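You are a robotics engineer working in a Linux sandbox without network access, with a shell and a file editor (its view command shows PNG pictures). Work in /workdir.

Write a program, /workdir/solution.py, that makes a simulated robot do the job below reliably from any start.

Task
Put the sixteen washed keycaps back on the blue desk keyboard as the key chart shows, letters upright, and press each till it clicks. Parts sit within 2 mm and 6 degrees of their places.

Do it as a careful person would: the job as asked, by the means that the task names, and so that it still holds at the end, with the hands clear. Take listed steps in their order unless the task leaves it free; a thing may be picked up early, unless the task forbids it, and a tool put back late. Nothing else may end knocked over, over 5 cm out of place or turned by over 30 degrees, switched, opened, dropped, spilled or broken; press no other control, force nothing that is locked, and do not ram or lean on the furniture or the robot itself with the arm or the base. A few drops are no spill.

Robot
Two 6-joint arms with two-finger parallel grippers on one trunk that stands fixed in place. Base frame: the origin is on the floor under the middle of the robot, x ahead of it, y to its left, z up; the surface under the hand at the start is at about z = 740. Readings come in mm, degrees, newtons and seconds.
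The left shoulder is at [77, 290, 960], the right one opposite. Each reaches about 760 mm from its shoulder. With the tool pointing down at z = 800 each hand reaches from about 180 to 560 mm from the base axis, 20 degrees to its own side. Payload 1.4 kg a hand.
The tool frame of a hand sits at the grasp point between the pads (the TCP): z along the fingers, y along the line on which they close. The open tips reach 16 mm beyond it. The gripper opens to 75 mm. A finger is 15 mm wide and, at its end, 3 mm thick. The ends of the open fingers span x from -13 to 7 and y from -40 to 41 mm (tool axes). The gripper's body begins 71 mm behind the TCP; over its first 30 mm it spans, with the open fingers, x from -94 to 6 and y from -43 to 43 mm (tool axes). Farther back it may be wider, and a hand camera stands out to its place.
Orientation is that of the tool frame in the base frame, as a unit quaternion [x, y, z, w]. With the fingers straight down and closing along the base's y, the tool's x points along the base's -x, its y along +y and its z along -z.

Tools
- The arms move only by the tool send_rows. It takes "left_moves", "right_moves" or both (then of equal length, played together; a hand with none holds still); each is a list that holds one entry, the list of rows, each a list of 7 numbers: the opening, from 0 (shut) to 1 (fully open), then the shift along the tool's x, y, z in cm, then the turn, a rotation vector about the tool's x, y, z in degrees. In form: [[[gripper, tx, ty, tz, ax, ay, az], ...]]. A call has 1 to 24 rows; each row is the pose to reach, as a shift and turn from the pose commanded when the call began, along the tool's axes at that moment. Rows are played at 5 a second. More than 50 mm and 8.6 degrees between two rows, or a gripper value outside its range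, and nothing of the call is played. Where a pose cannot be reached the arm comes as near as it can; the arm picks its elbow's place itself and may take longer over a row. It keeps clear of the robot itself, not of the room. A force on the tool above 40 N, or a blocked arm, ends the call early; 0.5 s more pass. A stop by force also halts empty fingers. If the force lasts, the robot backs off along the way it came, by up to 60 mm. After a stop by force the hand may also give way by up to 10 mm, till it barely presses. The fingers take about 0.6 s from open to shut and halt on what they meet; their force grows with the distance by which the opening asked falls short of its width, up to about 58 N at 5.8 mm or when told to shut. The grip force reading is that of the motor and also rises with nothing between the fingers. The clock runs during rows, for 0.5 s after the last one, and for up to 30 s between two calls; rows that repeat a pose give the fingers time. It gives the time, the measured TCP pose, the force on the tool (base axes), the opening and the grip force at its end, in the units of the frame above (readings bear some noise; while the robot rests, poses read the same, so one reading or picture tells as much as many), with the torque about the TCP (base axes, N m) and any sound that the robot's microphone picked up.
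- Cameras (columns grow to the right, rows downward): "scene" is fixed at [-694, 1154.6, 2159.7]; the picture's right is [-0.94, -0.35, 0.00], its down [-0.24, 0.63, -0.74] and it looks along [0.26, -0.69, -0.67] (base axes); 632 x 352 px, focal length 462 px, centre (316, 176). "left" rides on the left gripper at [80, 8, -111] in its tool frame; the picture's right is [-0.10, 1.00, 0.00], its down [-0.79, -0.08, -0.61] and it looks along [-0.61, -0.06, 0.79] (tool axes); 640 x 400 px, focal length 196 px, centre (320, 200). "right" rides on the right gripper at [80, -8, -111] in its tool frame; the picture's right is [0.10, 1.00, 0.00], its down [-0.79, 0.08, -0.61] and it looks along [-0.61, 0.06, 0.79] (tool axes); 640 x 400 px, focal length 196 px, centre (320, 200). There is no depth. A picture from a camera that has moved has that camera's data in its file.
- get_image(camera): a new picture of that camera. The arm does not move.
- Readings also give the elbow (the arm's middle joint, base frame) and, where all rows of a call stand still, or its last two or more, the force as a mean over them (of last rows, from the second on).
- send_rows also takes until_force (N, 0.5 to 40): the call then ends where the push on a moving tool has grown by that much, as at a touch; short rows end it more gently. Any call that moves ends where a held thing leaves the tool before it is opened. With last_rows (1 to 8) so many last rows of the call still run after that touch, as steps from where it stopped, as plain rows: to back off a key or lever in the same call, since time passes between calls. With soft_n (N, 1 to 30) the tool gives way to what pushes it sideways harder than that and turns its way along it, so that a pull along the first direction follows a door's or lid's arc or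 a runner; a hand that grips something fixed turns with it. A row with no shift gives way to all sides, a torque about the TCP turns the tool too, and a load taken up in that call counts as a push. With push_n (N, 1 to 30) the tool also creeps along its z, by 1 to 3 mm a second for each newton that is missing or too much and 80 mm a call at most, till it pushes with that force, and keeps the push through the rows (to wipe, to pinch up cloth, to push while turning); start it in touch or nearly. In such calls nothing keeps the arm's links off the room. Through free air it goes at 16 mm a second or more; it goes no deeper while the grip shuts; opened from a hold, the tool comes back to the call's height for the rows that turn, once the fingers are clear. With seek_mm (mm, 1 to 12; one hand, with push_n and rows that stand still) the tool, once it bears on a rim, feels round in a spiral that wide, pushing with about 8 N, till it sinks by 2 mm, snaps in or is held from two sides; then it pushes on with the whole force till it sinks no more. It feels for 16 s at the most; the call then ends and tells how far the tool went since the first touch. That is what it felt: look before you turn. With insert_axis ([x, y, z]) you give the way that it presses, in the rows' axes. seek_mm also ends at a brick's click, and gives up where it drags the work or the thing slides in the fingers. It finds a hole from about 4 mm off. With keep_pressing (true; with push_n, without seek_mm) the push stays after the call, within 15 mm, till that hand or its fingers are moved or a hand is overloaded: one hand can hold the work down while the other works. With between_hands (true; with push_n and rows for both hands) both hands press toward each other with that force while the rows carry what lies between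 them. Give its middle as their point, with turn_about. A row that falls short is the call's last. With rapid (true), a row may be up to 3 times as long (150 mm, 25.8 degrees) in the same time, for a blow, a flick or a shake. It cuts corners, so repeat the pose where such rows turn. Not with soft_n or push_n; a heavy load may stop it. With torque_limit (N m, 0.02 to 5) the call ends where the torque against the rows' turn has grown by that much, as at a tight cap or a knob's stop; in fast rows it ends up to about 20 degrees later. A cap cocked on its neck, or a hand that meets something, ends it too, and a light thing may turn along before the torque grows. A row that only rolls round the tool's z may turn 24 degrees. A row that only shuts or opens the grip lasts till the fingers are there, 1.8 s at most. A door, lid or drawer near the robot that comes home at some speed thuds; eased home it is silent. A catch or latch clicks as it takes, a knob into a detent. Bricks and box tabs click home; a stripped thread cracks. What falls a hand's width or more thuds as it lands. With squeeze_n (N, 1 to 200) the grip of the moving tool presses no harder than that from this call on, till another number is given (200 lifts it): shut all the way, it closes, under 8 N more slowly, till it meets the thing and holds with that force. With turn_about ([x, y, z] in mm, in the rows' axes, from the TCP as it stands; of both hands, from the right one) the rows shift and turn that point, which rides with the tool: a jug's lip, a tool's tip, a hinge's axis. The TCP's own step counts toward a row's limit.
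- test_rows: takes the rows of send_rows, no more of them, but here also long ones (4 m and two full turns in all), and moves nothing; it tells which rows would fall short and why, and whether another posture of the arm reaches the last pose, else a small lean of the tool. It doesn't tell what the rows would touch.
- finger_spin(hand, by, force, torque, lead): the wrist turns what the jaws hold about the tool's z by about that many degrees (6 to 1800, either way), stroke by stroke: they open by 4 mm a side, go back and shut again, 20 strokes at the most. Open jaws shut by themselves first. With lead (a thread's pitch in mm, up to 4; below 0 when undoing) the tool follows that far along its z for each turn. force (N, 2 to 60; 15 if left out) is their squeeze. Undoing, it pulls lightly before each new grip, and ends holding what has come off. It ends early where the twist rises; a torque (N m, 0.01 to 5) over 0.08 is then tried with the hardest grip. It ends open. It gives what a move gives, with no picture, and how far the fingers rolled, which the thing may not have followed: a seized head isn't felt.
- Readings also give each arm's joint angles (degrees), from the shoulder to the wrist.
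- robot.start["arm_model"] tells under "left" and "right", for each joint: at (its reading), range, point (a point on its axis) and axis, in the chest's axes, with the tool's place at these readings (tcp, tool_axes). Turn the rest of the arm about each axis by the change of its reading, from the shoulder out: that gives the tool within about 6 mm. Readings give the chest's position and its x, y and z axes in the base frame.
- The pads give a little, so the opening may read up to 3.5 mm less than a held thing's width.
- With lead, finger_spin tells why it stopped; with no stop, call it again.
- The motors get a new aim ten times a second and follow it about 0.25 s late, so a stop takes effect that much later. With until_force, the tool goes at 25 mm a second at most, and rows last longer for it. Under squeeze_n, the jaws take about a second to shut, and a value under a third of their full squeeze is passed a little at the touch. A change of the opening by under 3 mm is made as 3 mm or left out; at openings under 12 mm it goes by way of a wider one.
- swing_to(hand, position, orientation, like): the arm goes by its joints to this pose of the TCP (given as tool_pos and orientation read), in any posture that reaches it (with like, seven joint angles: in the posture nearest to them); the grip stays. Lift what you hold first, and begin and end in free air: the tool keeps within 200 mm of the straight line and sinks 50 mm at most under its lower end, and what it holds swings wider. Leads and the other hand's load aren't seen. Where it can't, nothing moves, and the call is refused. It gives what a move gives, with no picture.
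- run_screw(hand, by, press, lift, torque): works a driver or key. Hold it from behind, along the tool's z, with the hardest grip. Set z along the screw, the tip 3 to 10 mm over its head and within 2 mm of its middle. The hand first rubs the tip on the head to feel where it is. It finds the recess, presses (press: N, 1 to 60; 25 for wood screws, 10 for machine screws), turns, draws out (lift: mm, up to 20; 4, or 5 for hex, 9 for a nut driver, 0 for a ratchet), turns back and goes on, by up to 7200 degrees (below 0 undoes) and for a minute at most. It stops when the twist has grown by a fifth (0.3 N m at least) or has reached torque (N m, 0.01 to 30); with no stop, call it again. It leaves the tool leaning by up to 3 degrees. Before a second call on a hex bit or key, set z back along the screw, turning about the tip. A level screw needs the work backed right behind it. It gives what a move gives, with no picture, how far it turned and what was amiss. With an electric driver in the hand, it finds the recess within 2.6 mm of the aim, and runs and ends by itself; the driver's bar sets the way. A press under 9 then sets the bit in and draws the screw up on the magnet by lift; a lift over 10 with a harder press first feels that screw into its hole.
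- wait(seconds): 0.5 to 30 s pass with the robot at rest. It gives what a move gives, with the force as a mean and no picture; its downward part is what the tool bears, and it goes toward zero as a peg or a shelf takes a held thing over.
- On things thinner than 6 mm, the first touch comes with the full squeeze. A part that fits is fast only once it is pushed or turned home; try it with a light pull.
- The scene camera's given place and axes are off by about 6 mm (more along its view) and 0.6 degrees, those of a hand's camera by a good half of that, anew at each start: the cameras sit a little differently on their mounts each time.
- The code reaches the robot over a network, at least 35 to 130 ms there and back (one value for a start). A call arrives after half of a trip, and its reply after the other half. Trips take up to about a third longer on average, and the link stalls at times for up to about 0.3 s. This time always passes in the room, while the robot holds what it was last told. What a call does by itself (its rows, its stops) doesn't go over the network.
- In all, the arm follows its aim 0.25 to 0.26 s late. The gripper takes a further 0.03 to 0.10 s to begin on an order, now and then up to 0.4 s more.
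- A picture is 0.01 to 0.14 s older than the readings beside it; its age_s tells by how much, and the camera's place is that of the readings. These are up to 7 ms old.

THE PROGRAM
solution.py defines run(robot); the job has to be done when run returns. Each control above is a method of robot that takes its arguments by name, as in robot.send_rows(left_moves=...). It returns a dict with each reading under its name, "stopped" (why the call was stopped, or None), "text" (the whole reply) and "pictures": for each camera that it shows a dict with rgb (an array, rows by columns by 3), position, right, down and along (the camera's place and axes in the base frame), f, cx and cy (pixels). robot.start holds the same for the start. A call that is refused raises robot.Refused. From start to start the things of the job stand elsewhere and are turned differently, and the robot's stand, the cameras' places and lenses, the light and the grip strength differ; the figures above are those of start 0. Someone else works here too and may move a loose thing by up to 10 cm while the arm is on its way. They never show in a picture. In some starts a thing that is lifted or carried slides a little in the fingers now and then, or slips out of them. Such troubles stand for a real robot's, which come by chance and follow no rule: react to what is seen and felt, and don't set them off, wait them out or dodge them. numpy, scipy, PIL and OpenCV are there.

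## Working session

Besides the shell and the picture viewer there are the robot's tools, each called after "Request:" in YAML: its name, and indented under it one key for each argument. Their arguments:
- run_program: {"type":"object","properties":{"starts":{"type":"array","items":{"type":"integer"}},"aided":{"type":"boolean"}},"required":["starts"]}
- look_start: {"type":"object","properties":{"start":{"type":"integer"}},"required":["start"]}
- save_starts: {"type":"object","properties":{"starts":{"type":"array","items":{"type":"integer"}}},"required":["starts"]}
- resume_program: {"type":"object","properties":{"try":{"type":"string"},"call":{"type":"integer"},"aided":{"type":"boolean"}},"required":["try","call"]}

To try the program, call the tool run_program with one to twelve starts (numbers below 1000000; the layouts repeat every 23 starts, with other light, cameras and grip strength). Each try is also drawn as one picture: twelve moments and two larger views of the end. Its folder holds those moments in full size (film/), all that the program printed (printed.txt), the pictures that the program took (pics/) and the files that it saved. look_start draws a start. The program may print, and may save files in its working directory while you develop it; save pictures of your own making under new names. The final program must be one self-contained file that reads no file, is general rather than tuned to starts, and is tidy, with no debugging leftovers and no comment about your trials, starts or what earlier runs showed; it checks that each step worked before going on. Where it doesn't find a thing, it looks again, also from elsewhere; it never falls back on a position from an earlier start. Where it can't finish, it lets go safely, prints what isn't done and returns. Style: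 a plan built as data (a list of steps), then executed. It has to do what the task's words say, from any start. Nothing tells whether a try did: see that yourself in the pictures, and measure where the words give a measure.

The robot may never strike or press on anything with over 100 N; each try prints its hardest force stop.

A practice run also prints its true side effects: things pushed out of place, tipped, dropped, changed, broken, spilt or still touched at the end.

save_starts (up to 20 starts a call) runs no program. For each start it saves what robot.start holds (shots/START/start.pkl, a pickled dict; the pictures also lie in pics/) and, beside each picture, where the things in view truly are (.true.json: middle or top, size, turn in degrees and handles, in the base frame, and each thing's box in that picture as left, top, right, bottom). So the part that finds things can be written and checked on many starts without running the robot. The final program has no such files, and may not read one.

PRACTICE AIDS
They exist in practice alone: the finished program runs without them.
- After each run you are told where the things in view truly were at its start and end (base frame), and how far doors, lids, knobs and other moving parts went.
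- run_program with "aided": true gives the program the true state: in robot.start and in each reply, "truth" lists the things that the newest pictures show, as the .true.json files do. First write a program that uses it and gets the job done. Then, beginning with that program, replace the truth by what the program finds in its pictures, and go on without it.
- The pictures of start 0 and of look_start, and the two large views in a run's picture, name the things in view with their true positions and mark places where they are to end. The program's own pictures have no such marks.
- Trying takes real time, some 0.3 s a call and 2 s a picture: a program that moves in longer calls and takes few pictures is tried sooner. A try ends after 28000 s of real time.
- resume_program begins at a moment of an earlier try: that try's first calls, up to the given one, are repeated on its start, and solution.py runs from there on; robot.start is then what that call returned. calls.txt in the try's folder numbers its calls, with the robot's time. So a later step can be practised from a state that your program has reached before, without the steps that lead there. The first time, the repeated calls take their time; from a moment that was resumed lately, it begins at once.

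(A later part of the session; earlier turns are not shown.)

```bash
cd /workdir && wc -l src/*.py dev/*.py && cat src/p1_base.py
```

```text
   339 src/p1_base.py
   269 src/p2_vision.py
   188 src/p3_scene.py
   141 src/p4_arm.py
   213 src/p5_plan.py
   318 src/p6_job.py
    44 dev/base0.py
    80 dev/base1.py
     6 dev/build.py
    85 dev/debug.py
    25 dev/exp1.py
    24 dev/grips.py
   166 dev/head.py
    15 dev/lay.py
     6 dev/load.py
    13 dev/off.py
    13 dev/strip.py
    25 dev/sum.py
    61 dev/vis0.py
    22 dev/x1.py
     9 dev/x2.py
    19 dev/x3.py
    25 dev/x4.py
  2106 total
"""Put the sixteen washed keycaps back on the keyboard and press each till it clicks.

The hand cameras find the keyboard and read the loose caps. A Kalman filter learns from every
picture how far each arm truly lies from its readings. Each cap is gripped by two side faces,
carried low to its stem and pushed down till it clicks.

Units are mm, degrees and newtons; a pose is a 4 x 4 matrix. A hand's pose is that of its tip, the
middle of the fingers' ends. A cap's frame lies in its open base, x along the legend and z up.
"""
import base64
import contextlib
import itertools
import math
from collections import namedtuple

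import cv2
import numpy as np
from scipy.ndimage import map_coordinates
from scipy.spatial.transform import Rotation
from scipy.special import ndtr

# ---------------------------------------------------------------- the keyboard and its caps

TABLE = 740.0
KEY_TOPS = 766.0
KEY_PITCH = 19.05
BOARD_HALF = (149.0, 54.0)
CAP_HEIGHT = 11.0
CAP_TAPER = 2.3

CHART = (
    "Esc 1 2 3 4 5 6 7 8 9 0 - = Back:2",
    "Tab:1.5 Q W E R T Y U I O P [ ] \\:1.5",
    "Caps:1.75 A S D F G H J K L ; ' Enter:2.25",
    "Shift:2.25 Z X C V B N M , . / RShift:2.75",
    "Ctrl:1.25 Fn:1.25 Alt:1.25 Space:6.25 RAlt:1.25 RFn:1.25 Menu:1.25 RCtrl:1.25",
)
WASHED = "Space Tab Back Enter W R Y P D G K C B M 3 7".split()

# All legends as they lie on the keyboard: a one-bit PNG of SHEET_SCALE pixels a millimetre.
SHEET_SCALE = 3
SHEET_PNG = """
@SHEET@
"""

Key = namedtuple("Key", "name x y half colour legend")


def read_chart():
    """Each key's place on the keyboard, half length, colour and legend."""
    png = np.frombuffer(base64.b64decode(SHEET_PNG), np.uint8)
    sheet = cv2.imdecode(png, cv2.IMREAD_GRAYSCALE).astype(np.float32) / 255
    sheet = cv2.GaussianBlur(sheet, (0, 0), 0.45 * SHEET_SCALE)
    keys = {}
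    for row, line in enumerate(CHART):
        left = -7.5
        for word in line.split():
            name, _, units = word.partition(":")
            units = float(units or 1)
            x, y = (left + units / 2) * KEY_PITCH, (2 - row) * KEY_PITCH
            half = (units * KEY_PITCH - 1.05) / 2
            colour = "orange" if name in ("Esc", "Enter") else "cream" if units in (1, 6.25) else "grey"
            size = (2 * round(SHEET_SCALE * min(half - 3.5, 12.5)) + 1, 11 * SHEET_SCALE)
            centre = ((sheet.shape[1] - 1) / 2 + x * SHEET_SCALE, (sheet.shape[0] - 1) / 2 - y * SHEET_SCALE)
            legend = None if name == "Space" else cv2.getRectSubPix(sheet, size, centre)
            keys[name] = Key(name, x, y, half, colour, legend)
            left += units
    return keys


KEYS = read_chart()


class Trouble(Exception):
    """A step did not work."""


class Moved(Trouble):
    """A thing is not where the move was planned for."""


class KeyboardGone(Moved):
    """The keyboard does not show where it should."""


# ---------------------------------------------------------------- geometry

def nudge(v):
    """The pose of a shift v[:3] and a rotation vector v[3:]."""
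    T = np.eye(4)
    T[:3, :3] = cv2.Rodrigues(np.radians(v[3:]))[0]
    T[:3, 3] = v[:3]
    return T


def shift(x=0.0, y=0.0, z=0.0):
    T = np.eye(4)
    T[:3, 3] = x, y, z
    return T


def turn(axis, angle):
    i, j = {"x": (1, 2), "y": (2, 0), "z": (0, 1)}[axis]
    c, s = math.cos(math.radians(angle)), math.sin(math.radians(angle))
    T = np.eye(4)
    T[i, i], T[i, j], T[j, i], T[j, j] = c, -s, s, c
    return T


def level(x, y, z, yaw):
    return shift(x, y, z) @ turn("z", yaw)


def inverse(T):
    U = np.eye(4)
    U[:3, :3] = T[:3, :3].T
    U[:3, 3] = -T[:3, 3] @ T[:3, :3]
    return U


def apply(T, points):
    return np.asarray(points, float) @ T[:3, :3].T + T[:3, 3]


def between(A, B):
    """The shift and rotation vector that lead from pose A to pose B, in A's axes."""
    T = inverse(A) @ B
    return np.r_[T[:3, 3], np.degrees(cv2.Rodrigues(T[:3, :3])[0].ravel())]


def heading(T):
    return math.degrees(math.atan2(T[1, 0], T[0, 0]))


def length(v):
    return float(np.linalg.norm(v))


def first(option):
    return option[0]


def cheapest(options, count):
    """Of options that begin with their cost, so many of the cheapest that are possible at all."""
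    return sorted((option for option in options if option[0] < math.inf), key=first)[:count]


def box(xs, ys, zs):
    return np.array(list(itertools.product(xs, ys, zs)), float)


def cap_corners(key, margin=0.0):
    """The four corners of the cap's base, then those of its top."""
    ring = np.array([(-1, -1), (1, -1), (1, 1), (-1, 1)])
    base = np.array([key.half, 9.0]) + margin
    return np.r_[np.c_[ring * base, np.zeros(4)], np.c_[ring * (base - CAP_TAPER), np.full(4, CAP_HEIGHT)]]


def jacobian(function, x, step):
    value = function(x)
    columns = [(function(x + d) - value) / d.sum() for d in np.eye(len(x)) * step]
    return value, np.array(columns).T


def robust_fit(residuals, spread, rounds=8):
    """The parameters, expected within `spread` of zero, that make the residuals small.

    The residuals are in units of their noise; large ones count less. Also gives their mean cost.
    """
    spread = np.asarray(spread, float)
    x = np.zeros(len(spread))
    for _ in range(rounds):
        r, J = jacobian(residuals, x, 0.03)
        weighted = J.T / (1 + (r / 2) ** 2)
        step = np.linalg.solve(weighted @ J + np.diag(spread ** -2), weighted @ r + x / spread ** 2)
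        x -= step / max(1.0, np.abs(step[:3]).max() / 8)
        if np.abs(step).max() < 0.03:
            break
    return x, float(np.log1p((residuals(x) / 2) ** 2).mean())


# ---------------------------------------------------------------- the arms' kinematics

SIDES = {"left": 1, "right": -1}
DOWN = turn("y", 180)
TCP_TO_TIP = shift(2, 0, 16)
WRIST_TO_TIP = shift(44, 0, 166.3) @ TCP_TO_TIP
SHOULDER = {side: np.array([60.0, 300.0 * sign, 960.0]) for side, sign in SIDES.items()}
SHOULDER_OFFSET, UPPER_ARM, FOREARM, WRIST = 20.0, 264.0, math.hypot(245, 60), 74.0
STRAIGHT_ELBOW = math.degrees(math.atan2(60, 245))
JOINT_LOW = np.array([-148, -88, STRAIGHT_ELBOW, -88, 2, -118])
JOINT_HIGH = np.array([173, 118, 175, 88, 178, 118])


def link_angles(q):
    """Upper arm and forearm from straight up, the wrist from straight down, in radians."""
    return math.radians(q[1]), math.radians(q[1] + q[2] - STRAIGHT_ELBOW), math.radians(q[1] + q[2] + q[3] - 180)


def forward(side, q):
    """The tip's pose at these six joint angles."""
    sign = SIDES[side]
    upper, fore, wrist = link_angles(q)
    out = SHOULDER_OFFSET + UPPER_ARM * math.sin(upper) + FOREARM * math.sin(fore) - WRIST * math.sin(wrist)
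    up = UPPER_ARM * math.cos(upper) + FOREARM * math.cos(fore) - WRIST * math.cos(wrist)
    return (level(*SHOULDER[side], -sign * q[0]) @ shift(out, 0, up) @ turn("y", math.degrees(wrist))
            @ turn("x", sign * (q[4] - 90)) @ turn("z", sign * q[5]) @ DOWN @ WRIST_TO_TIP)


def backward(side, T):
    """The joint angles for this pose of the tip; out of reach, the elbow comes out straight."""
    sign = SIDES[side]
    x, y, z = T[:3, 3] - T[:3, :3] @ WRIST_TO_TIP[:3, 3] - SHOULDER[side]
    swing = math.degrees(math.atan2(y, x))
    M = turn("z", -swing) @ T @ DOWN
    wrist = math.atan2(M[0, 2], M[2, 2])
    out = math.hypot(x, y) - SHOULDER_OFFSET + WRIST * math.sin(wrist)
    up = z + WRIST * math.cos(wrist)
    cosine = (out ** 2 + up ** 2 - UPPER_ARM ** 2 - FOREARM ** 2) / (2 * UPPER_ARM * FOREARM)
    bend = math.acos(max(-1.0, min(1.0, cosine)))
    upper = math.degrees(math.atan2(out, up) - math.atan2(FOREARM * math.sin(bend), UPPER_ARM + FOREARM * math.cos(bend)))
    elbow = math.degrees(bend) + STRAIGHT_ELBOW
    return np.array([-sign * swing, upper, elbow, math.degrees(wrist) + 180 - upper - elbow,
                     90 - sign * math.degrees(math.asin(max(-1.0, min(1.0, M[1, 2])))),
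                     sign * math.degrees(math.atan2(M[1, 0], M[1, 1]))])


def joint_room(q):
    """Degrees to the nearest limit of a joint."""
    return float(min((q - JOINT_LOW).min(), (JOINT_HIGH - q).min()))


# ---------------------------------------------------------------- where arms and things truly are

class Estimate:
    """A Kalman filter over both arms' errors and the places of the keyboard and the caps.

    An arm's errors are its joints' offsets, their sag, a shift of its base, a shift of its hand, and
    a remainder that holds only near the present posture. A thing has x, y and a turn about z.
    """

    ARM_SPREAD = np.array([2, 2, 2, 2, 2, 2] + [1, 1, 1] + [6, 6, 6, 0.2, 0.2, 0.2]
                          + [1, 1, 1, 0.4, 0.4, 0.4] + [0.8, 0.8, 0.8, 0.15, 0.15, 0.15])
    REMAINDER = slice(21, 27)

    def __init__(self):
        sizes = dict.fromkeys(SIDES, len(self.ARM_SPREAD)) | dict.fromkeys(["keyboard", *WASHED], 3)
        ends = np.cumsum(list(sizes.values()))
        self.index = {name: np.arange(end - size, end) for (name, size), end in zip(sizes.items(), ends)}
        self.x = np.zeros(ends[-1])
        self.P = np.diag(np.r_[self.ARM_SPREAD, self.ARM_SPREAD, np.ones(3 + 3 * len(WASHED))] ** 2)
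        self.placed = {}
        self.posture = {}

    @staticmethod
    def joint_errors(q, errors):
        upper, fore, wrist = map(math.sin, link_angles(q))
        return errors[:6] + np.r_[0, errors[6:9] * (upper + fore - 1.2, fore - 0.8, -2 * wrist), 0, 0]

    def tip(self, side, q, errors=None):
        """Where the tip truly is at these joint readings."""
        e = self.x[self.index[side]] if errors is None else errors
        return nudge(e[9:15]) @ forward(side, q + self.joint_errors(q, e)) @ nudge(e[15:21] + e[self.REMAINDER])

    def joints(self, side, T):
        """The joint readings at which the tip truly is at this pose."""
        e = self.x[self.index[side]]
        q = backward(side, inverse(nudge(e[9:15])) @ T @ inverse(nudge(e[15:21] + e[self.REMAINDER])))
        return q - self.joint_errors(q - e[:6], e)

    def pose(self, name, offset=None):
        x, y, yaw = self.x[self.index[name]] if offset is None else offset
        T = turn("z", yaw) @ self.placed[name]
        T[:3, 3] = self.placed[name][:3, 3] + (x, y, 0)
        return T

    def put(self, name, T, spread=30.0):
        """Forget where the thing was; it is now at about this pose."""
        i = self.index[name]
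        self.placed[name] = T
        self.x[i] = self.P[i, :] = self.P[:, i] = 0
        self.loosen(name, spread)

    def loosen(self, name, spread):
        i = self.index[name]
        self.P[i, i] += np.array([1, 1, 0.25]) * spread ** 2

    def moved(self, side, q):
        """The remainder of an arm's error fades as its posture changes."""
        keep = 0.98 * math.exp(-length(q - self.posture.get(side, q)) / 40)
        i = self.index[side][self.REMAINDER]
        self.x[i] *= keep
        self.P[i, :] *= keep
        self.P[:, i] *= keep
        self.P[i, i] += (1 - keep ** 2) * self.ARM_SPREAD[self.REMAINDER] ** 2
        self.posture[side] = q

    def update(self, index, residuals, gate=math.inf):
        """Take in residuals, in units of their noise, unless they surprise by more than `gate`."""
        before = x = self.x[index]
        for _ in range(4):
            r, J = jacobian(residuals, x, 0.01)
            innovation = J @ (x - before) - r
            cross = self.P[:, index] @ J.T
            S = J @ cross[index] + np.eye(len(r))
            weights = np.linalg.solve(S, innovation)
            x = before + cross[index] @ weights
        if (x - before) @ J.T @ weights > gate:
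            return False
        self.x += cross @ weights
        self.P -= cross @ np.linalg.solve(S, cross.T)
        self.P = (self.P + self.P.T) / 2
        return True

    def feel(self, side, q, point, height):
        """Take in that this point of the hand is at this height."""
        self.update(self.index[side], lambda e: (apply(self.tip(side, q, e), [point])[:, 2] - height) / 0.6, gate=30)

    def see(self, picture, name, rough, points, pixels, noise):
        """Take in that these points of a thing show at these pixels.

        If that cannot be where the thing was, it has been moved to about the pose `rough`.
        """
        def residuals(x):
            camera = self.tip(picture.side, picture.q, x[:-3]) @ picture.mount
            return (picture.project(inverse(camera) @ self.pose(name, x[-3:]), points) - pixels).ravel() / noise

        index = np.r_[self.index[picture.side], self.index[name]]
        if name in self.placed:
            change = between(self.pose(name), rough)
            if length(change[:3]) < 70 and length(change[3:]) < 20 and self.update(index, residuals, gate=30):
                return True
        kept = self.x.copy(), self.P.copy(), dict(self.placed)
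        self.put(name, rough)
        if self.update(index, residuals, gate=60):
            return True
        self.x, self.P, self.placed = kept
        return False
```

```bash
cd /workdir && cut -c1-200 src/p2_vision.py
```

```text
# ---------------------------------------------------------------- pictures

# A finger's end and a generous hull of the whole finger, in the tip's axes with y from its pad.
FINGER_END = np.array([(5, 0, 0), (5, 2.6, 0), (-6, 0, 0), (-6, 2.6, 0),
                       (5, 0, -20), (5, 6.3, -20), (-20, 0, -20), (-20, 6.3, -20)], float)
FINGER_HULL = np.r_[FINGER_END, box((5, -70), (0, 32), (-75,))]
GRIPPER_IN_PICTURE = np.array([(220, 272), (440, 255), (448, 345), (410, 400), (245, 400), (220, 350)])
CAP_FACES = ((4, 5, 6, 7), (0, 1, 5, 4), (1, 2, 6, 5), (2, 3, 7, 6), (3, 0, 4, 7), (3, 2, 1, 0))


def cover(corners, pixels, blur):
    """How much of each pixel the convex hull of the corners covers."""
    a = corners[cv2.convexHull(corners.astype(np.float32), returnPoints=False)[:, 0]]
    edges = np.roll(a, -1, 0) - a
    normals = np.c_[-edges[:, 1], edges[:, 0]] / np.maximum(np.linalg.norm(edges, axis=1), 1e-9)[:, None]
    return ndtr((pixels @ normals.T - (a * normals).sum(1)) / blur).prod(1)


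class Picture:
    """A hand camera's picture with the posture, the opening and the load at which it was taken."""

    def __init__(self, data, side, q, opening, mount, load=None):
        self.side, self.q, self.opening, self.mount, self.load = side, q, opening, mount, load
        self.f, self.centre = data["f"], np.array([data["cx"], data["cy"]]) - 0.5
        self.rgb = np.asarray(data["rgb"], np.float32)
        self.grey = cv2.cvtColor(self.rgb, cv2.COLOR_RGB2GRAY)
        red, cyan = self.rgb[..., 0], self.rgb[..., 1:].mean(2)
        table = (red < 0.7 * cyan) & (cyan > 25)
        table_red = np.median(red[table] / cyan[table]) if table.any() else 0.45
        self.table_level = float(np.median(cyan[table])) if table.any() else 70.0
        self.warmth = red - np.float32(table_red) * cyan  # nil on the table, in light or shade

    def warm(self):
        """A mask of the pixels that are not of the table's colour."""
        return (cv2.GaussianBlur(self.warmth, (0, 0), 0.8) > 0.17 * self.table_level).astype(np.uint8)

    def project(self, T, points):
        """The pixels of points given in a frame whose pose in the camera's frame is T."""
        p = apply(T, points)
        return p[..., :2] / np.maximum(p[..., 2:], 1.0) * self.f + self.centre

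    def homography(self, T):
        """From x, y in the frame T to pixels."""
        K = np.array([[self.f, 0, self.centre[0]], [0, self.f, self.centre[1]], [0, 0, 1]])
        return K @ T[:3, [0, 1, 3]]

    def on_plane(self, T, pixels):
        """Where pixels lie in the x, y plane of the frame T."""
        p = np.c_[pixels, np.ones(len(pixels))] @ np.linalg.inv(self.homography(T)).T
        return p[:, :2] / np.maximum(p[:, 2:], 1e-6)

    def rectify(self, image, T, half, scale):
        """The x, y plane of the frame T as seen from above, to `half` from its origin."""
        w, h = (2 * round(extent * scale) + 1 for extent in half)
        grid = np.array([[1, 0, (1 - w) / 2], [0, -1, (h - 1) / 2], [0, 0, scale]])
        return cv2.warpPerspective(image, self.homography(T) @ grid, (w, h),
                                   flags=cv2.INTER_CUBIC | cv2.WARP_INVERSE_MAP)

    def sharpness(self, T):
        """Pixels a millimetre at the origin of T, in the direction in which there are fewest."""
        p = self.project(T, [(0, 0, 0), (1, 0, 0), (0, 1, 0)])
        return np.linalg.svd(p[1:] - p[0], compute_uv=False)[1] if T[2, 3] > 20 else 0.0

    def finger(self, shape, sign, mount=None):
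        points = (shape + (0, self.opening / 2, 0)) * (1, sign, 1)
        return self.project(inverse(self.mount if mount is None else mount), points)

    def outline(self, T, corners):
        """A mask of the convex hull of these corners."""
        mask = np.zeros(self.grey.shape, np.uint8)
        if apply(T, corners)[:, 2].max() > 20:
            hull = cv2.convexHull(np.clip(self.project(T, corners) * 8, -1e6, 1e6).round().astype(np.int32))
            cv2.fillConvexPoly(mask, hull, 1, shift=3)
        return mask

    def open_view(self, margin=2):
        """A mask of the pixels that the hand and its load do not hide."""
        hand = np.zeros(self.grey.shape, np.uint8)
        if self.load:
            hand = grow(self.outline(inverse(self.mount) @ self.load.pose, cap_corners(self.load.key, 2)), 4)
        cv2.fillConvexPoly(hand, GRIPPER_IN_PICTURE, 1)
        for shape, sign in itertools.product((FINGER_END, FINGER_HULL[4:]), (1, -1)):
            cv2.fillConvexPoly(hand, cv2.convexHull(self.finger(shape, sign).round().astype(np.int32)), 1)
        hand[[0, -1], :] = hand[:, [0, -1]] = 1
        return 1 - grow(hand, margin)


def grow(mask, pixels):
    return cv2.dilate(mask, cv2.getStructuringElement(cv2.MORPH_ELLIPSE, (2 * pixels + 1,) * 2))


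def pixels_of(mask):
    v, u = np.nonzero(mask)
    return np.c_[u, v]


def fit_mount(pictures):
    """The camera's pose at the tip, from the fingers' outlines against the table, or None."""
    def misfit(picture, sign, pixels, values, mount, blur):
        finger = cover(picture.finger(FINGER_END, sign, mount), pixels, blur)
        layers = np.c_[finger, (1 - finger)[:, None] * np.c_[np.ones(len(pixels)), pixels - pixels.mean(0)]]
        return (values - layers @ np.linalg.lstsq(layers, values, rcond=None)[0]) / 0.05

    def window(picture, sign, mount):
        u, v = picture.finger(FINGER_END, sign, mount)[:2].mean(0).round().astype(int)
        red, cyan = picture.rgb[..., 0], picture.rgb[..., 1:].mean(2)
        grey = np.median(cyan[330:390, 290:350]) / np.median(red[330:390, 290:350])
        pixels = box(range(u - 12, u + 13), range(v - 8, v + 15), (0,))[:, :2].astype(int)
        values = (cyan - grey * red)[pixels[:, 1], pixels[:, 0]]  # nil on the grey fingers
        return picture, sign, pixels, values / max(np.percentile(values, 70), 5.0)

    mount = pictures[0].mount
    fingers = list(itertools.product(pictures, (1, -1)))
    for blur, worst in ((3.0, math.inf), (1.4, 0.3), (1.4, 0.25)):
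        windows = [window(picture, sign, mount) for picture, sign in fingers]
        x, _ = robust_fit(lambda x: np.concatenate([misfit(*w, shift(*x) @ mount, blur) for w in windows]), [5] * 3)
        mount = shift(*x) @ mount
        fingers = [w[:2] for w in windows if np.log1p((misfit(*w, mount, 1.4) / 2) ** 2).mean() < worst]
        places = [sign * picture.opening / 2 for picture, sign in fingers]
        if len(places) < 4 or np.ptp(places) < 55:
            return None
    return mount


# ---------------------------------------------------------------- seeing the keyboard

def keyboard_guesses(picture, camera, missing):
    """Poses at which a rough drawing of the keyboard matches the picture, best first."""
    scale, half = 0.25, (480, 480)
    drawing = np.zeros((141, 329), np.float32)
    drawing[16:125, 15:314] = 0.15
    for key in KEYS.values():
        if key.name not in missing:
            u, v = round(164 + key.x), round(70 - key.y)
            drawing[v - 8:v + 9, u - int(key.half) + 1:u + int(key.half)] = 0.4 if key.colour == "grey" else 1.0
    drawing = cv2.resize(cv2.GaussianBlur(drawing, (0, 0), 4), None, fx=scale, fy=scale, interpolation=cv2.INTER_AREA)
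    warmth = cv2.GaussianBlur(picture.warmth * picture.open_view(), (0, 0), 1.5) / picture.table_level
    found = []
    for yaw in range(0, 360, 4):
        frame = level(400, 0, KEY_TOPS, yaw)
        view = picture.rectify(warmth, inverse(camera) @ frame, half, scale)
        noise = np.float32(np.indices(view.shape).sum(0) % 2 * 0.1)  # keeps blank regions from matching
        _, score, _, (u, v) = cv2.minMaxLoc(cv2.matchTemplate(view + noise, drawing, cv2.TM_CCOEFF_NORMED))
        x, y = (np.array([u, v]) + (np.array(drawing.shape) - view.shape)[::-1] / 2) / scale
        found.append((score, frame @ shift(x, -y)))
    guesses = []
    for score, T in sorted(found, key=lambda f: -f[0]):
        if score > 0.45 and all(length(between(T, other)) > 25 for other in guesses):
            guesses.append(T)
    return guesses[:4]


def match_legend(view, key):
    """How well the key's legend matches within a rectified view, and how far from its middle."""
    legend = -key.legend if key.colour == "cream" else key.legend
    scores = cv2.matchTemplate(view, legend, cv2.TM_CCOEFF_NORMED)
    _, best, _, (u, v) = cv2.minMaxLoc(scores)
    if not (0 < u < scores.shape[1] - 1 and 0 < v < scores.shape[0] - 1):
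        return 0.0, np.zeros(2)

    def peak(a, b, c):
        return (a - c) / min(2 * (a - 2 * b + c), -1e-6)

    x = u + peak(*scores[v, u - 1:u + 2]) - (scores.shape[1] - 1) / 2
    y = v + peak(*scores[v - 1:v + 2, u]) - (scores.shape[0] - 1) / 2
    return best, np.array([x, -y]) / SHEET_SCALE


def find_legend(picture, top, key, reach):
    """Look for the legend within `reach` of the middle of the frame `top`."""
    half = np.array(key.legend.shape[::-1]) // 2 / SHEET_SCALE + reach
    return match_legend(picture.rectify(picture.grey, top, half, SHEET_SCALE), key)


def locate_keyboard(picture, T, missing, reach):
    """Match the keys' legends near the keyboard's pose T in the camera's frame.

    Gives the keys' middles and their pixels, or None.
    """
    visible = picture.open_view(8)
    for reach, slack in ((reach, 0.25 * reach), (3.5, 0.8), (2.0, 0.5)):
        points, found, tried = [], [], 0
        for key in KEYS.values():
            top = T @ shift(key.x, key.y)
            u, v = picture.project(top, (0, 0, 0)).round().astype(int)
            if (key.legend is None or key.name in missing or not (0 <= u < visible.shape[1] and 0 <= v < visible.shape[0])
                    or not visible[v, u] or picture.sharpness(top) < 0.55):
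                continue
            score, offset = find_legend(picture, top, key, reach)
            tried += 1
            if score > 0.7:
                points.append((key.x, key.y, 0))
                found.append((key.x + offset[0], key.y + offset[1], 0))
        if len(points) < 5:
            return None
        points, found = np.array(points), np.array(found)
        _, agree = cv2.estimateAffine2D(points[:, :2].copy(), found[:, :2].copy(), ransacReprojThreshold=slack)
        agree = agree.ravel() > 0
        if agree.sum() < max(5, 0.3 * len(points)):
            return None
        points, pixels = points[agree], picture.project(T, found[agree])
        x, _ = robust_fit(lambda x: (picture.project(T @ nudge(x), points) - pixels).ravel() / 0.25, [20] * 3 + [3] * 3)
        T = T @ nudge(x)
    good = np.linalg.norm(picture.project(T, points) - pixels, axis=1) < 0.6
    return (points[good], pixels[good]) if good.sum() >= max(5, 0.65 * tried) else None


# ---------------------------------------------------------------- seeing the caps

def cap_layers(picture, key, T, pixels, legend):
    """What share of each pixel the background, each visible face and the print of a cap have."""
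    corners, eye = cap_corners(key, 0.1), inverse(T)[:3, 3]
    uv = picture.project(T, corners)
    faces = np.zeros((len(pixels), 8))
    for i, face in enumerate(CAP_FACES):
        a, b, c = corners[list(face[:3])]
        if np.cross(b - a, c - b) @ (eye - a) > 0:
            faces[:, i] = cover(uv[list(face)], pixels, 0.9)
    whole = cover(uv, pixels, 0.9)
    faces *= (whole / np.maximum(faces.sum(1), 1e-9))[:, None]
    if eye[2] > CAP_HEIGHT and key.legend is not None:
        x, y = picture.on_plane(T @ shift(z=CAP_HEIGHT), pixels).T * SHEET_SCALE
        if legend:
            h, w = key.legend.shape
            faces[:, 6] = map_coordinates(key.legend, [(h - 1) / 2 - y, (w - 1) / 2 + x], order=1)
        else:
            faces[:, 6] = ndtr(key.half - 5.5 - np.abs(x) / SHEET_SCALE) * ndtr(3.5 - np.abs(y) / SHEET_SCALE)
    elif eye[2] < 0:
        faces[:, 6] = cover(picture.project(T, cap_corners(key, -1.3)[:4]), pixels, 0.9)
    faces[:, 7] = 1 - whole
    return faces


def fit_cap(picture, key, T, mask, freedom, legend=True, rounds=8):
    """Fit a cap's shape to the masked pixels, from its pose T in the camera's frame: cost and pose.

    Each row of `freedom` is a shift and turn in the cap's axes by which it may well differ from T.
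    """
    pixels = pixels_of(mask)
    if len(pixels) < 20:
        return math.inf, T
    values = picture.warmth[pixels[:, 1], pixels[:, 0]].astype(float)
    brightest = max(np.percentile(values, 90), 10.0)
    values /= brightest
    usual = np.array([1, 0.6, 0.6, 0.6, 0.6, 0.6, 0, 0])
    trust = np.diag([0.5, 2, 2, 2, 2, 2, 0.1, 300])
    noise = math.hypot(0.06, 2.5 / brightest)
    spread = np.linalg.norm(freedom, axis=1)
    ways = np.asarray(freedom) / spread[:, None]

    def residuals(x):
        layers = cap_layers(picture, key, T @ nudge(x @ ways), pixels, legend)
        shades = np.linalg.solve(layers.T @ layers + trust, layers.T @ values + trust @ usual)
        return (values - layers @ shades) / noise

    x, cost = robust_fit(residuals, spread, rounds)
    return cost, T @ nudge(x @ ways)


def read_cap(picture, T, keys):
    """Which of these keys an upright cap is and how it is turned: (score, key, pose), best first."""
    readings = []
    for key in keys:
        for yaw in range(0, 360, 90 if key.half < 10 else 180):
            pose = T @ turn("z", yaw)
            readings.append((find_legend(picture, pose @ shift(z=CAP_HEIGHT), key, 1.3)[0], key, pose))
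    return sorted(readings, key=lambda r: -r[0])
```

```bash
cd /workdir && cat src/p3_scene.py src/p4_arm.py
```

```text
# ---------------------------------------------------------------- what the pictures have shown

WORK_AREA = ((140, 740), (-500, 500))
MAP_FRAME, MAP_HALF, MAP_SCALE = shift(440, 0, TABLE), (400, 600), 0.2
BOARD_BOX = box((-BOARD_HALF[0], BOARD_HALF[0]), (-BOARD_HALF[1], BOARD_HALF[1]), (TABLE - KEY_TOPS, -8))
KEYS_BOX = box((-141, 141), (-46, 46), (0,))
SIDE_TILT = 90 + math.degrees(math.atan2(CAP_TAPER, CAP_HEIGHT))

Blob = namedtuple("Blob", "place size mask")


def on_table(key, T):
    """The same pose, raised or lowered till the cap touches the table."""
    return shift(z=TABLE - apply(T, cap_corners(key))[:, 2].min()) @ T


def middle(T):
    """The middle of a cap with this pose."""
    return apply(T, (0, 0, CAP_HEIGHT / 2))


def tilt(T):
    return math.degrees(math.acos(max(-1.0, min(1.0, T[2, 2]))))


def upright(T):
    return tilt(T) < 30


class Scene:
    """The keyboard, the caps that lie on the table, bare table, and spots where something unread lies."""

    def __init__(self):
        self.estimate = Estimate()
        self.has_keyboard = False
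        self.seated = set()
        self.lying = set()
        self.fallen = set()  # caps that may have come to rest on any face
        self.unread = []
        self.bare = np.zeros([2 * round(half * MAP_SCALE) + 1 for half in MAP_HALF[::-1]], bool)

    def pose(self, name):
        return self.estimate.pose(name)

    def place(self, name):
        """Where the cap is, or was last."""
        return middle(self.pose(name))[:2]

    def slot(self, key):
        """The cap's pose when it is home."""
        return self.pose("keyboard") @ shift(key.x, key.y, -CAP_HEIGHT)

    def camera(self, picture):
        return self.estimate.tip(picture.side, picture.q) @ picture.mount

    def in_camera(self, picture, T):
        return inverse(self.camera(picture)) @ T

    def is_bare(self, points):
        """Whether the table under each point has been seen bare."""
        x, y = (np.asarray(points)[..., :2] - MAP_FRAME[:2, 3]).T * MAP_SCALE
        rows, columns = self.bare.shape
        return self.bare[np.clip(np.rint(rows // 2 - y), 0, rows - 1).astype(int),
                         np.clip(np.rint(columns // 2 + x), 0, columns - 1).astype(int)]

    def see_keyboard(self, picture, search=True):
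        """Fix the keyboard from its legends; with `search`, wherever in the picture it may be."""
        missing = set(WASHED) - self.seated

        def guesses():
            if self.has_keyboard:
                yield self.pose("keyboard"), False
            if search:
                yield from ((T, True) for T in keyboard_guesses(picture, self.camera(picture), missing))

        for T, anew in guesses():
            match = locate_keyboard(picture, self.in_camera(picture, T), missing, 12 if anew else 8)
            if match and (not anew or len(match[0]) >= 10) and self.estimate.see(picture, "keyboard", T, *match, 0.3):
                self.has_keyboard = True
                return True
        return False

    def table_view(self, picture):
        """A mask of the pixels that neither the hand nor the keyboard hides."""
        board = picture.outline(self.in_camera(picture, self.pose("keyboard")), np.r_[BOARD_BOX, KEYS_BOX])
        return picture.open_view() & 1 - grow(board, 2)

    def map_table(self, picture):
        """Note where the picture shows the table bare, and where it shows something on it."""
        frame = self.in_camera(picture, MAP_FRAME)
        view, warm = self.table_view(picture), grow(picture.warm(), 1)
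        y, x = np.indices(self.bare.shape) / MAP_SCALE
        near = np.hypot(x - MAP_HALF[0] - inverse(frame)[0, 3], MAP_HALF[1] - y - inverse(frame)[1, 3])
        seen = (picture.rectify(view, frame, MAP_HALF, MAP_SCALE) > 0) & (near < 1.3 * inverse(frame)[2, 3])
        self.bare[seen] = picture.rectify(warm, frame, MAP_HALF, MAP_SCALE)[seen] == 0

    def blobs(self, picture):
        """Patches of a cap's size that are not of the table's colour."""
        view = self.table_view(picture)
        warm = picture.warm() & view
        count, labels, stats, _ = cv2.connectedComponentsWithStats(warm)
        plane = self.in_camera(picture, shift(z=TABLE + CAP_HEIGHT / 2))
        for i in range(1, count):
            if not 15 < stats[i, cv2.CC_STAT_AREA] < 9000:
                continue
            mask = (labels == i).astype(np.uint8)
            place, sides, _ = cv2.minAreaRect(picture.on_plane(plane, pixels_of(mask)).astype(np.float32))
            if 9 < min(sides) < 55 and max(sides) < 150 and all(a < p < b for p, (a, b) in zip(place, WORK_AREA)):
                yield Blob(np.array(place), max(sides), grow(mask, 4) & view & (1 - grow(warm - mask, 1)))

    def fit_resting(self, picture, key, T, mask, legend=True, rounds=8):
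        """Fit a cap that keeps the same face on the table: cost and pose, both poses in the camera."""
        up = self.camera(picture)[2, :3] @ T[:3, :3]
        freedom = [(3, 0, 0, 0, 0, 0), (0, 3, 0, 0, 0, 0), (0, 0, 3, 0, 0, 0), (0, 0, 0, *(20 * up))]
        return fit_cap(picture, key, T, mask, freedom, legend and up[2] > 0.9, rounds)

    def fit_blob(self, picture, blob, key, rest, turns):
        """Fit the cap, tilted as `rest` and turned by about one of `turns`, to the blob."""
        def start(yaw):
            T = on_table(key, turn("z", yaw) @ rest)
            return self.in_camera(picture, shift(*(blob.place - middle(T)[:2])) @ T)

        starts = [self.fit_resting(picture, key, start(yaw), blob.mask, False, 0) for yaw in turns]
        return self.fit_resting(picture, key, min(starts, key=lambda fit: fit[0])[1], blob.mask, False)

    def read_blob(self, picture, blob):
        """The upright cap that this blob is and its pose in the camera, or None."""
        fits = []
        for half in {KEYS[name].half for name in WASHED}:
            keys = [KEYS[name] for name in WASHED if KEYS[name].half == half]
            if -4 < blob.size - 2 * half < 16:
                turns = range(0, 90, 15) if half < 10 else range(0, 180, 10 if half < 30 else 4)
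                fits.append((*self.fit_blob(picture, blob, keys[0], np.eye(4), turns), keys))
        for cost, T, keys in sorted(fits, key=lambda f: f[0]):
            if cost > 0.5:
                break
            if keys[0].legend is None:
                return keys[0], T
            (best, key, T), (second, _, _) = read_cap(picture, T, keys)[:2]
            if best > 0.75 and 1 - second > 1.5 * (1 - best):
                return key, T
        return None

    def see_cap(self, picture, key, T, mask):
        """Fix a cap on the table, given its rough pose in the camera."""
        cost, T = self.fit_resting(picture, key, T, mask)
        if cost > 0.6:
            return False
        seen = self.camera(picture) @ T
        if key.name in self.lying and key.legend is None and seen[:3, 0] @ self.pose(key.name)[:3, 0] < 0:
            T, seen = T @ turn("z", 180), seen @ turn("z", 180)
        points = cap_corners(key)[:4] * 0.4 + (0, 0, CAP_HEIGHT / 2)
        if not self.estimate.see(picture, key.name, on_table(key, seen), points, picture.project(T, points), 0.5):
            return False
        self.lying = {name for name in self.lying if length(self.place(name) - self.place(key.name)) > 9} | {key.name}
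        return True

    def legible(self, picture, place):
        return picture.sharpness(self.in_camera(picture, shift(*place, TABLE + CAP_HEIGHT))) > 0.72

    def see_table(self, picture):
        """Read the caps that show well enough, and note the other blobs; give the names that were read."""
        self.map_table(picture)
        read = set()
        for blob in self.blobs(picture):
            reading = self.read_blob(picture, blob) if self.legible(picture, blob.place) else None
            if reading and reading[0].name not in self.seated and self.see_cap(picture, *reading, blob.mask):
                read.add(reading[0].name)
            elif all(length(blob.place - spot) > 20 for spot in self.unread):
                self.unread.append(blob.place)
        around = box((-5, 0, 5), (-5, 0, 5), (0,))[:, :2]
        self.lying = {name for name in self.lying if not self.is_bare(self.place(name) + around).all()}
        self.unread = [spot for spot in self.unread if not self.is_bare(spot + around).all()
                       and all(length(spot - self.place(name)) > 20 for name in self.lying)]
        self.fallen -= read
        return read

    def track_cap(self, picture, key):
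        """Fix a cap that should still be within a few millimetres of its known place."""
        T = self.in_camera(picture, self.pose(key.name))
        view, warm = self.table_view(picture), picture.warm()
        near = picture.outline(T, cap_corners(key, 4))
        _, labels = cv2.connectedComponents(warm & view)
        counts = np.bincount(labels[(near & warm & view) > 0], minlength=1)
        mask = (labels == counts.argmax()).astype(np.uint8) & warm
        mask = grow(mask, 4) & grow(near, 6) & view & (1 - grow(warm - mask, 1))
        return counts.max() > 40 and self.see_cap(picture, key, T, mask)


# ---------------------------------------------------------------- moving an arm

FULL_OPENING = 75.0
STIFFNESS = np.array([80, 80, 80, 15, 10, 10])  # N m a radian
DITHER = np.array([0.45, 1.0, -0.75, 0.65, 0.7, 0.65])  # about each joint's play under friction

Load = namedtuple("Load", "key grasp pose opening")  # pose: the cap's, in the tip's frame


def pose_from(rotation, position):
    T = np.eye(4)
    T[:3, :3], T[:3, 3] = rotation.as_matrix(), position
    return T


class Arm:
    """One arm with its gripper and camera."""

    def __init__(self, robot, side, estimate):
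        self.robot, self.side, self.estimate = robot, side, estimate
        self.command = self.read(robot.start)
        self.asked_opening = self.opening
        self.droop = np.array([0.0, 0.0, -1.5])
        self.load = None
        self.clicked = False
        self.parked = False
        data = robot.start["pictures"][side]
        axes = Rotation.from_matrix(np.array([data["right"], data["down"], data["along"]]).T)
        self.mount = inverse(self.command) @ pose_from(axes, data["position"])

    def read(self, reply):
        tcp = pose_from(Rotation.from_quat(reply[f"{self.side}_orientation"]), reply[f"{self.side}_tool_pos"])
        self.q = backward(self.side, tcp @ TCP_TO_TIP)
        self.opening = reply[f"{self.side}_opening"]
        self.estimate.moved(self.side, self.q)
        return tcp @ TCP_TO_TIP

    def tip(self):
        return self.estimate.tip(self.side, self.q)

    def look(self):
        data = self.robot.get_image(camera=self.side)["pictures"][self.side]
        return Picture(data, self.side, self.q, self.opening, self.mount, self.load)

    def rows(self, postures):
        """The rows that lead from the commanded pose through these joint angles."""
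        start = self.command @ inverse(TCP_TO_TIP)
        steps = (between(start, forward(self.side, q) @ inverse(TCP_TO_TIP)) for q in postures)
        grip = min(self.asked_opening / FULL_OPENING, 1.0)
        return {f"{self.side}_moves": [[[grip, *map(float, v[:3] / 10), *map(float, v[3:])] for v in steps]]}

    def play(self, postures, **options):
        """Pass through these joint angles, with rows between those that lie far apart."""
        path, last = [], backward(self.side, self.command)
        for q in postures:
            step = between(forward(self.side, last), forward(self.side, q))
            count = math.ceil(max(length(step[:3]) / 42, length(step[3:]) / 7.5, np.abs(q - last).max() / 12, 1))
            path += [last + (q - last) * (i + 1) / count for i in range(count)]
            last = q
        self.parked = False
        try:
            reply = self.robot.send_rows(**self.rows(path[:24]), **options)
        except self.robot.Refused as refusal:
            raise Trouble(f"a move was refused: {refusal}") from refusal
        measured, text, end = self.read(reply), reply["text"], forward(self.side, path[:24][-1])
        self.clicked |= "snap" in text or "click" in text
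        self.command = measured if reply["stopped"] or "is now the measured one" in text else end
        if self.load and ("left the tool" in text or self.opening < 8):
            self.estimate.put(self.load.key.name, self.tip() @ self.load.pose)
            self.load = None
            raise Moved("it slipped from the fingers")
        if reply["stopped"] or length(between(measured, end)[:3]) > 70:
            raise Trouble(reply["stopped"] or "the arm could not go there")
        if path[24:]:
            self.play(path[24:], **options)

    def set_opening(self, opening, **options):
        self.asked_opening = opening
        self.play([backward(self.side, self.command)] * 3, **options)

    def aim(self, T):
        """The joint angles to command for the tip to come to this pose."""
        return np.clip(self.estimate.joints(self.side, shift(*-self.droop) @ T), JOINT_LOW + 2, JOINT_HIGH - 1)

    def aimed(self, q):
        """The pose to which the tip comes when these joint angles are commanded."""
        return shift(*self.droop) @ self.estimate.tip(self.side, q)

    def route(self, T, height, step=40.0):
        """Joint angles that lead up to `height`, over, and down to the pose T."""
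        def raised(pose):
            return shift(z=max(0.0, height - pose[2, 3])) @ pose

        def straight(A, B):
            count = math.ceil(length(B[:3, 3] - A[:3, 3]) / step)
            return [self.aim(shift(*(A[:3, 3] - B[:3, 3]) * (1 - (i + 1) / count)) @ B) for i in range(count)]

        start = self.aimed(backward(self.side, self.command))
        begin, end = self.aim(raised(start)), self.aim(raised(T))
        span = between(raised(start), raised(T))
        count = math.ceil(max(length(span[:3]) / step, np.abs(end - begin).max() / 7, 1))
        over = []
        for i in range(1, count + 1):
            q = begin + (end - begin) * i / count
            pose = self.aimed(q)
            wanted = raised(start)[2, 3] + (raised(T)[2, 3] - raised(start)[2, 3]) * i / count
            levelled = self.aim(shift(z=wanted - pose[2, 3]) @ pose)
            over.append(levelled if joint_room(levelled) > 3 else q)
        return straight(start, raised(start)) + over + straight(raised(T), T)

    def travel(self, T, height=0.0, step=40.0):
        self.play(self.route(T, height, step))

    def rise(self, height, step=10.0):
        """Straight up to this height, if the tip is below it."""
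        if self.tip()[2, 3] < height - 3:
            self.travel(shift(z=height - self.tip()[2, 3]) @ self.tip(), step=step)

    def shake(self, q, amplitude=2.3, **options):
        """Command these joint angles with a fading dither, so that friction does not hold the joints back."""
        swings = [q + DITHER * (-1) ** i * a for i, a in enumerate(np.linspace(amplitude, 0.4, 12))]
        self.play([q, *swings, q], **options)

    def settle(self, T, tolerance, tries, point=(0, 0, 0)):
        """Bring a point of the hand to where it is at pose T, within this tolerance (level, vertical)."""
        for _ in range(tries):
            self.shake(self.aim(T))
            miss = apply(self.tip(), point) - apply(T, point)
            self.droop = np.clip(self.droop + miss * (0.7 if length(miss) > 3 else 0.35), -10, 10)
            if length(miss[:2]) < tolerance[0] and abs(miss[2]) < tolerance[1]:
                return True
        return False

    def push(self, T, force, **options):
        """Push straight down on what holds the tip at pose T."""
        q = self.aim(T)
        _, J = jacobian(lambda angles: forward(self.side, angles)[2:3, 3], q, 0.01)
        give = -force * J[0] * math.degrees(1) ** 2 / 1000 / STIFFNESS
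        self.shake(q + give, 1.3, **options)
```

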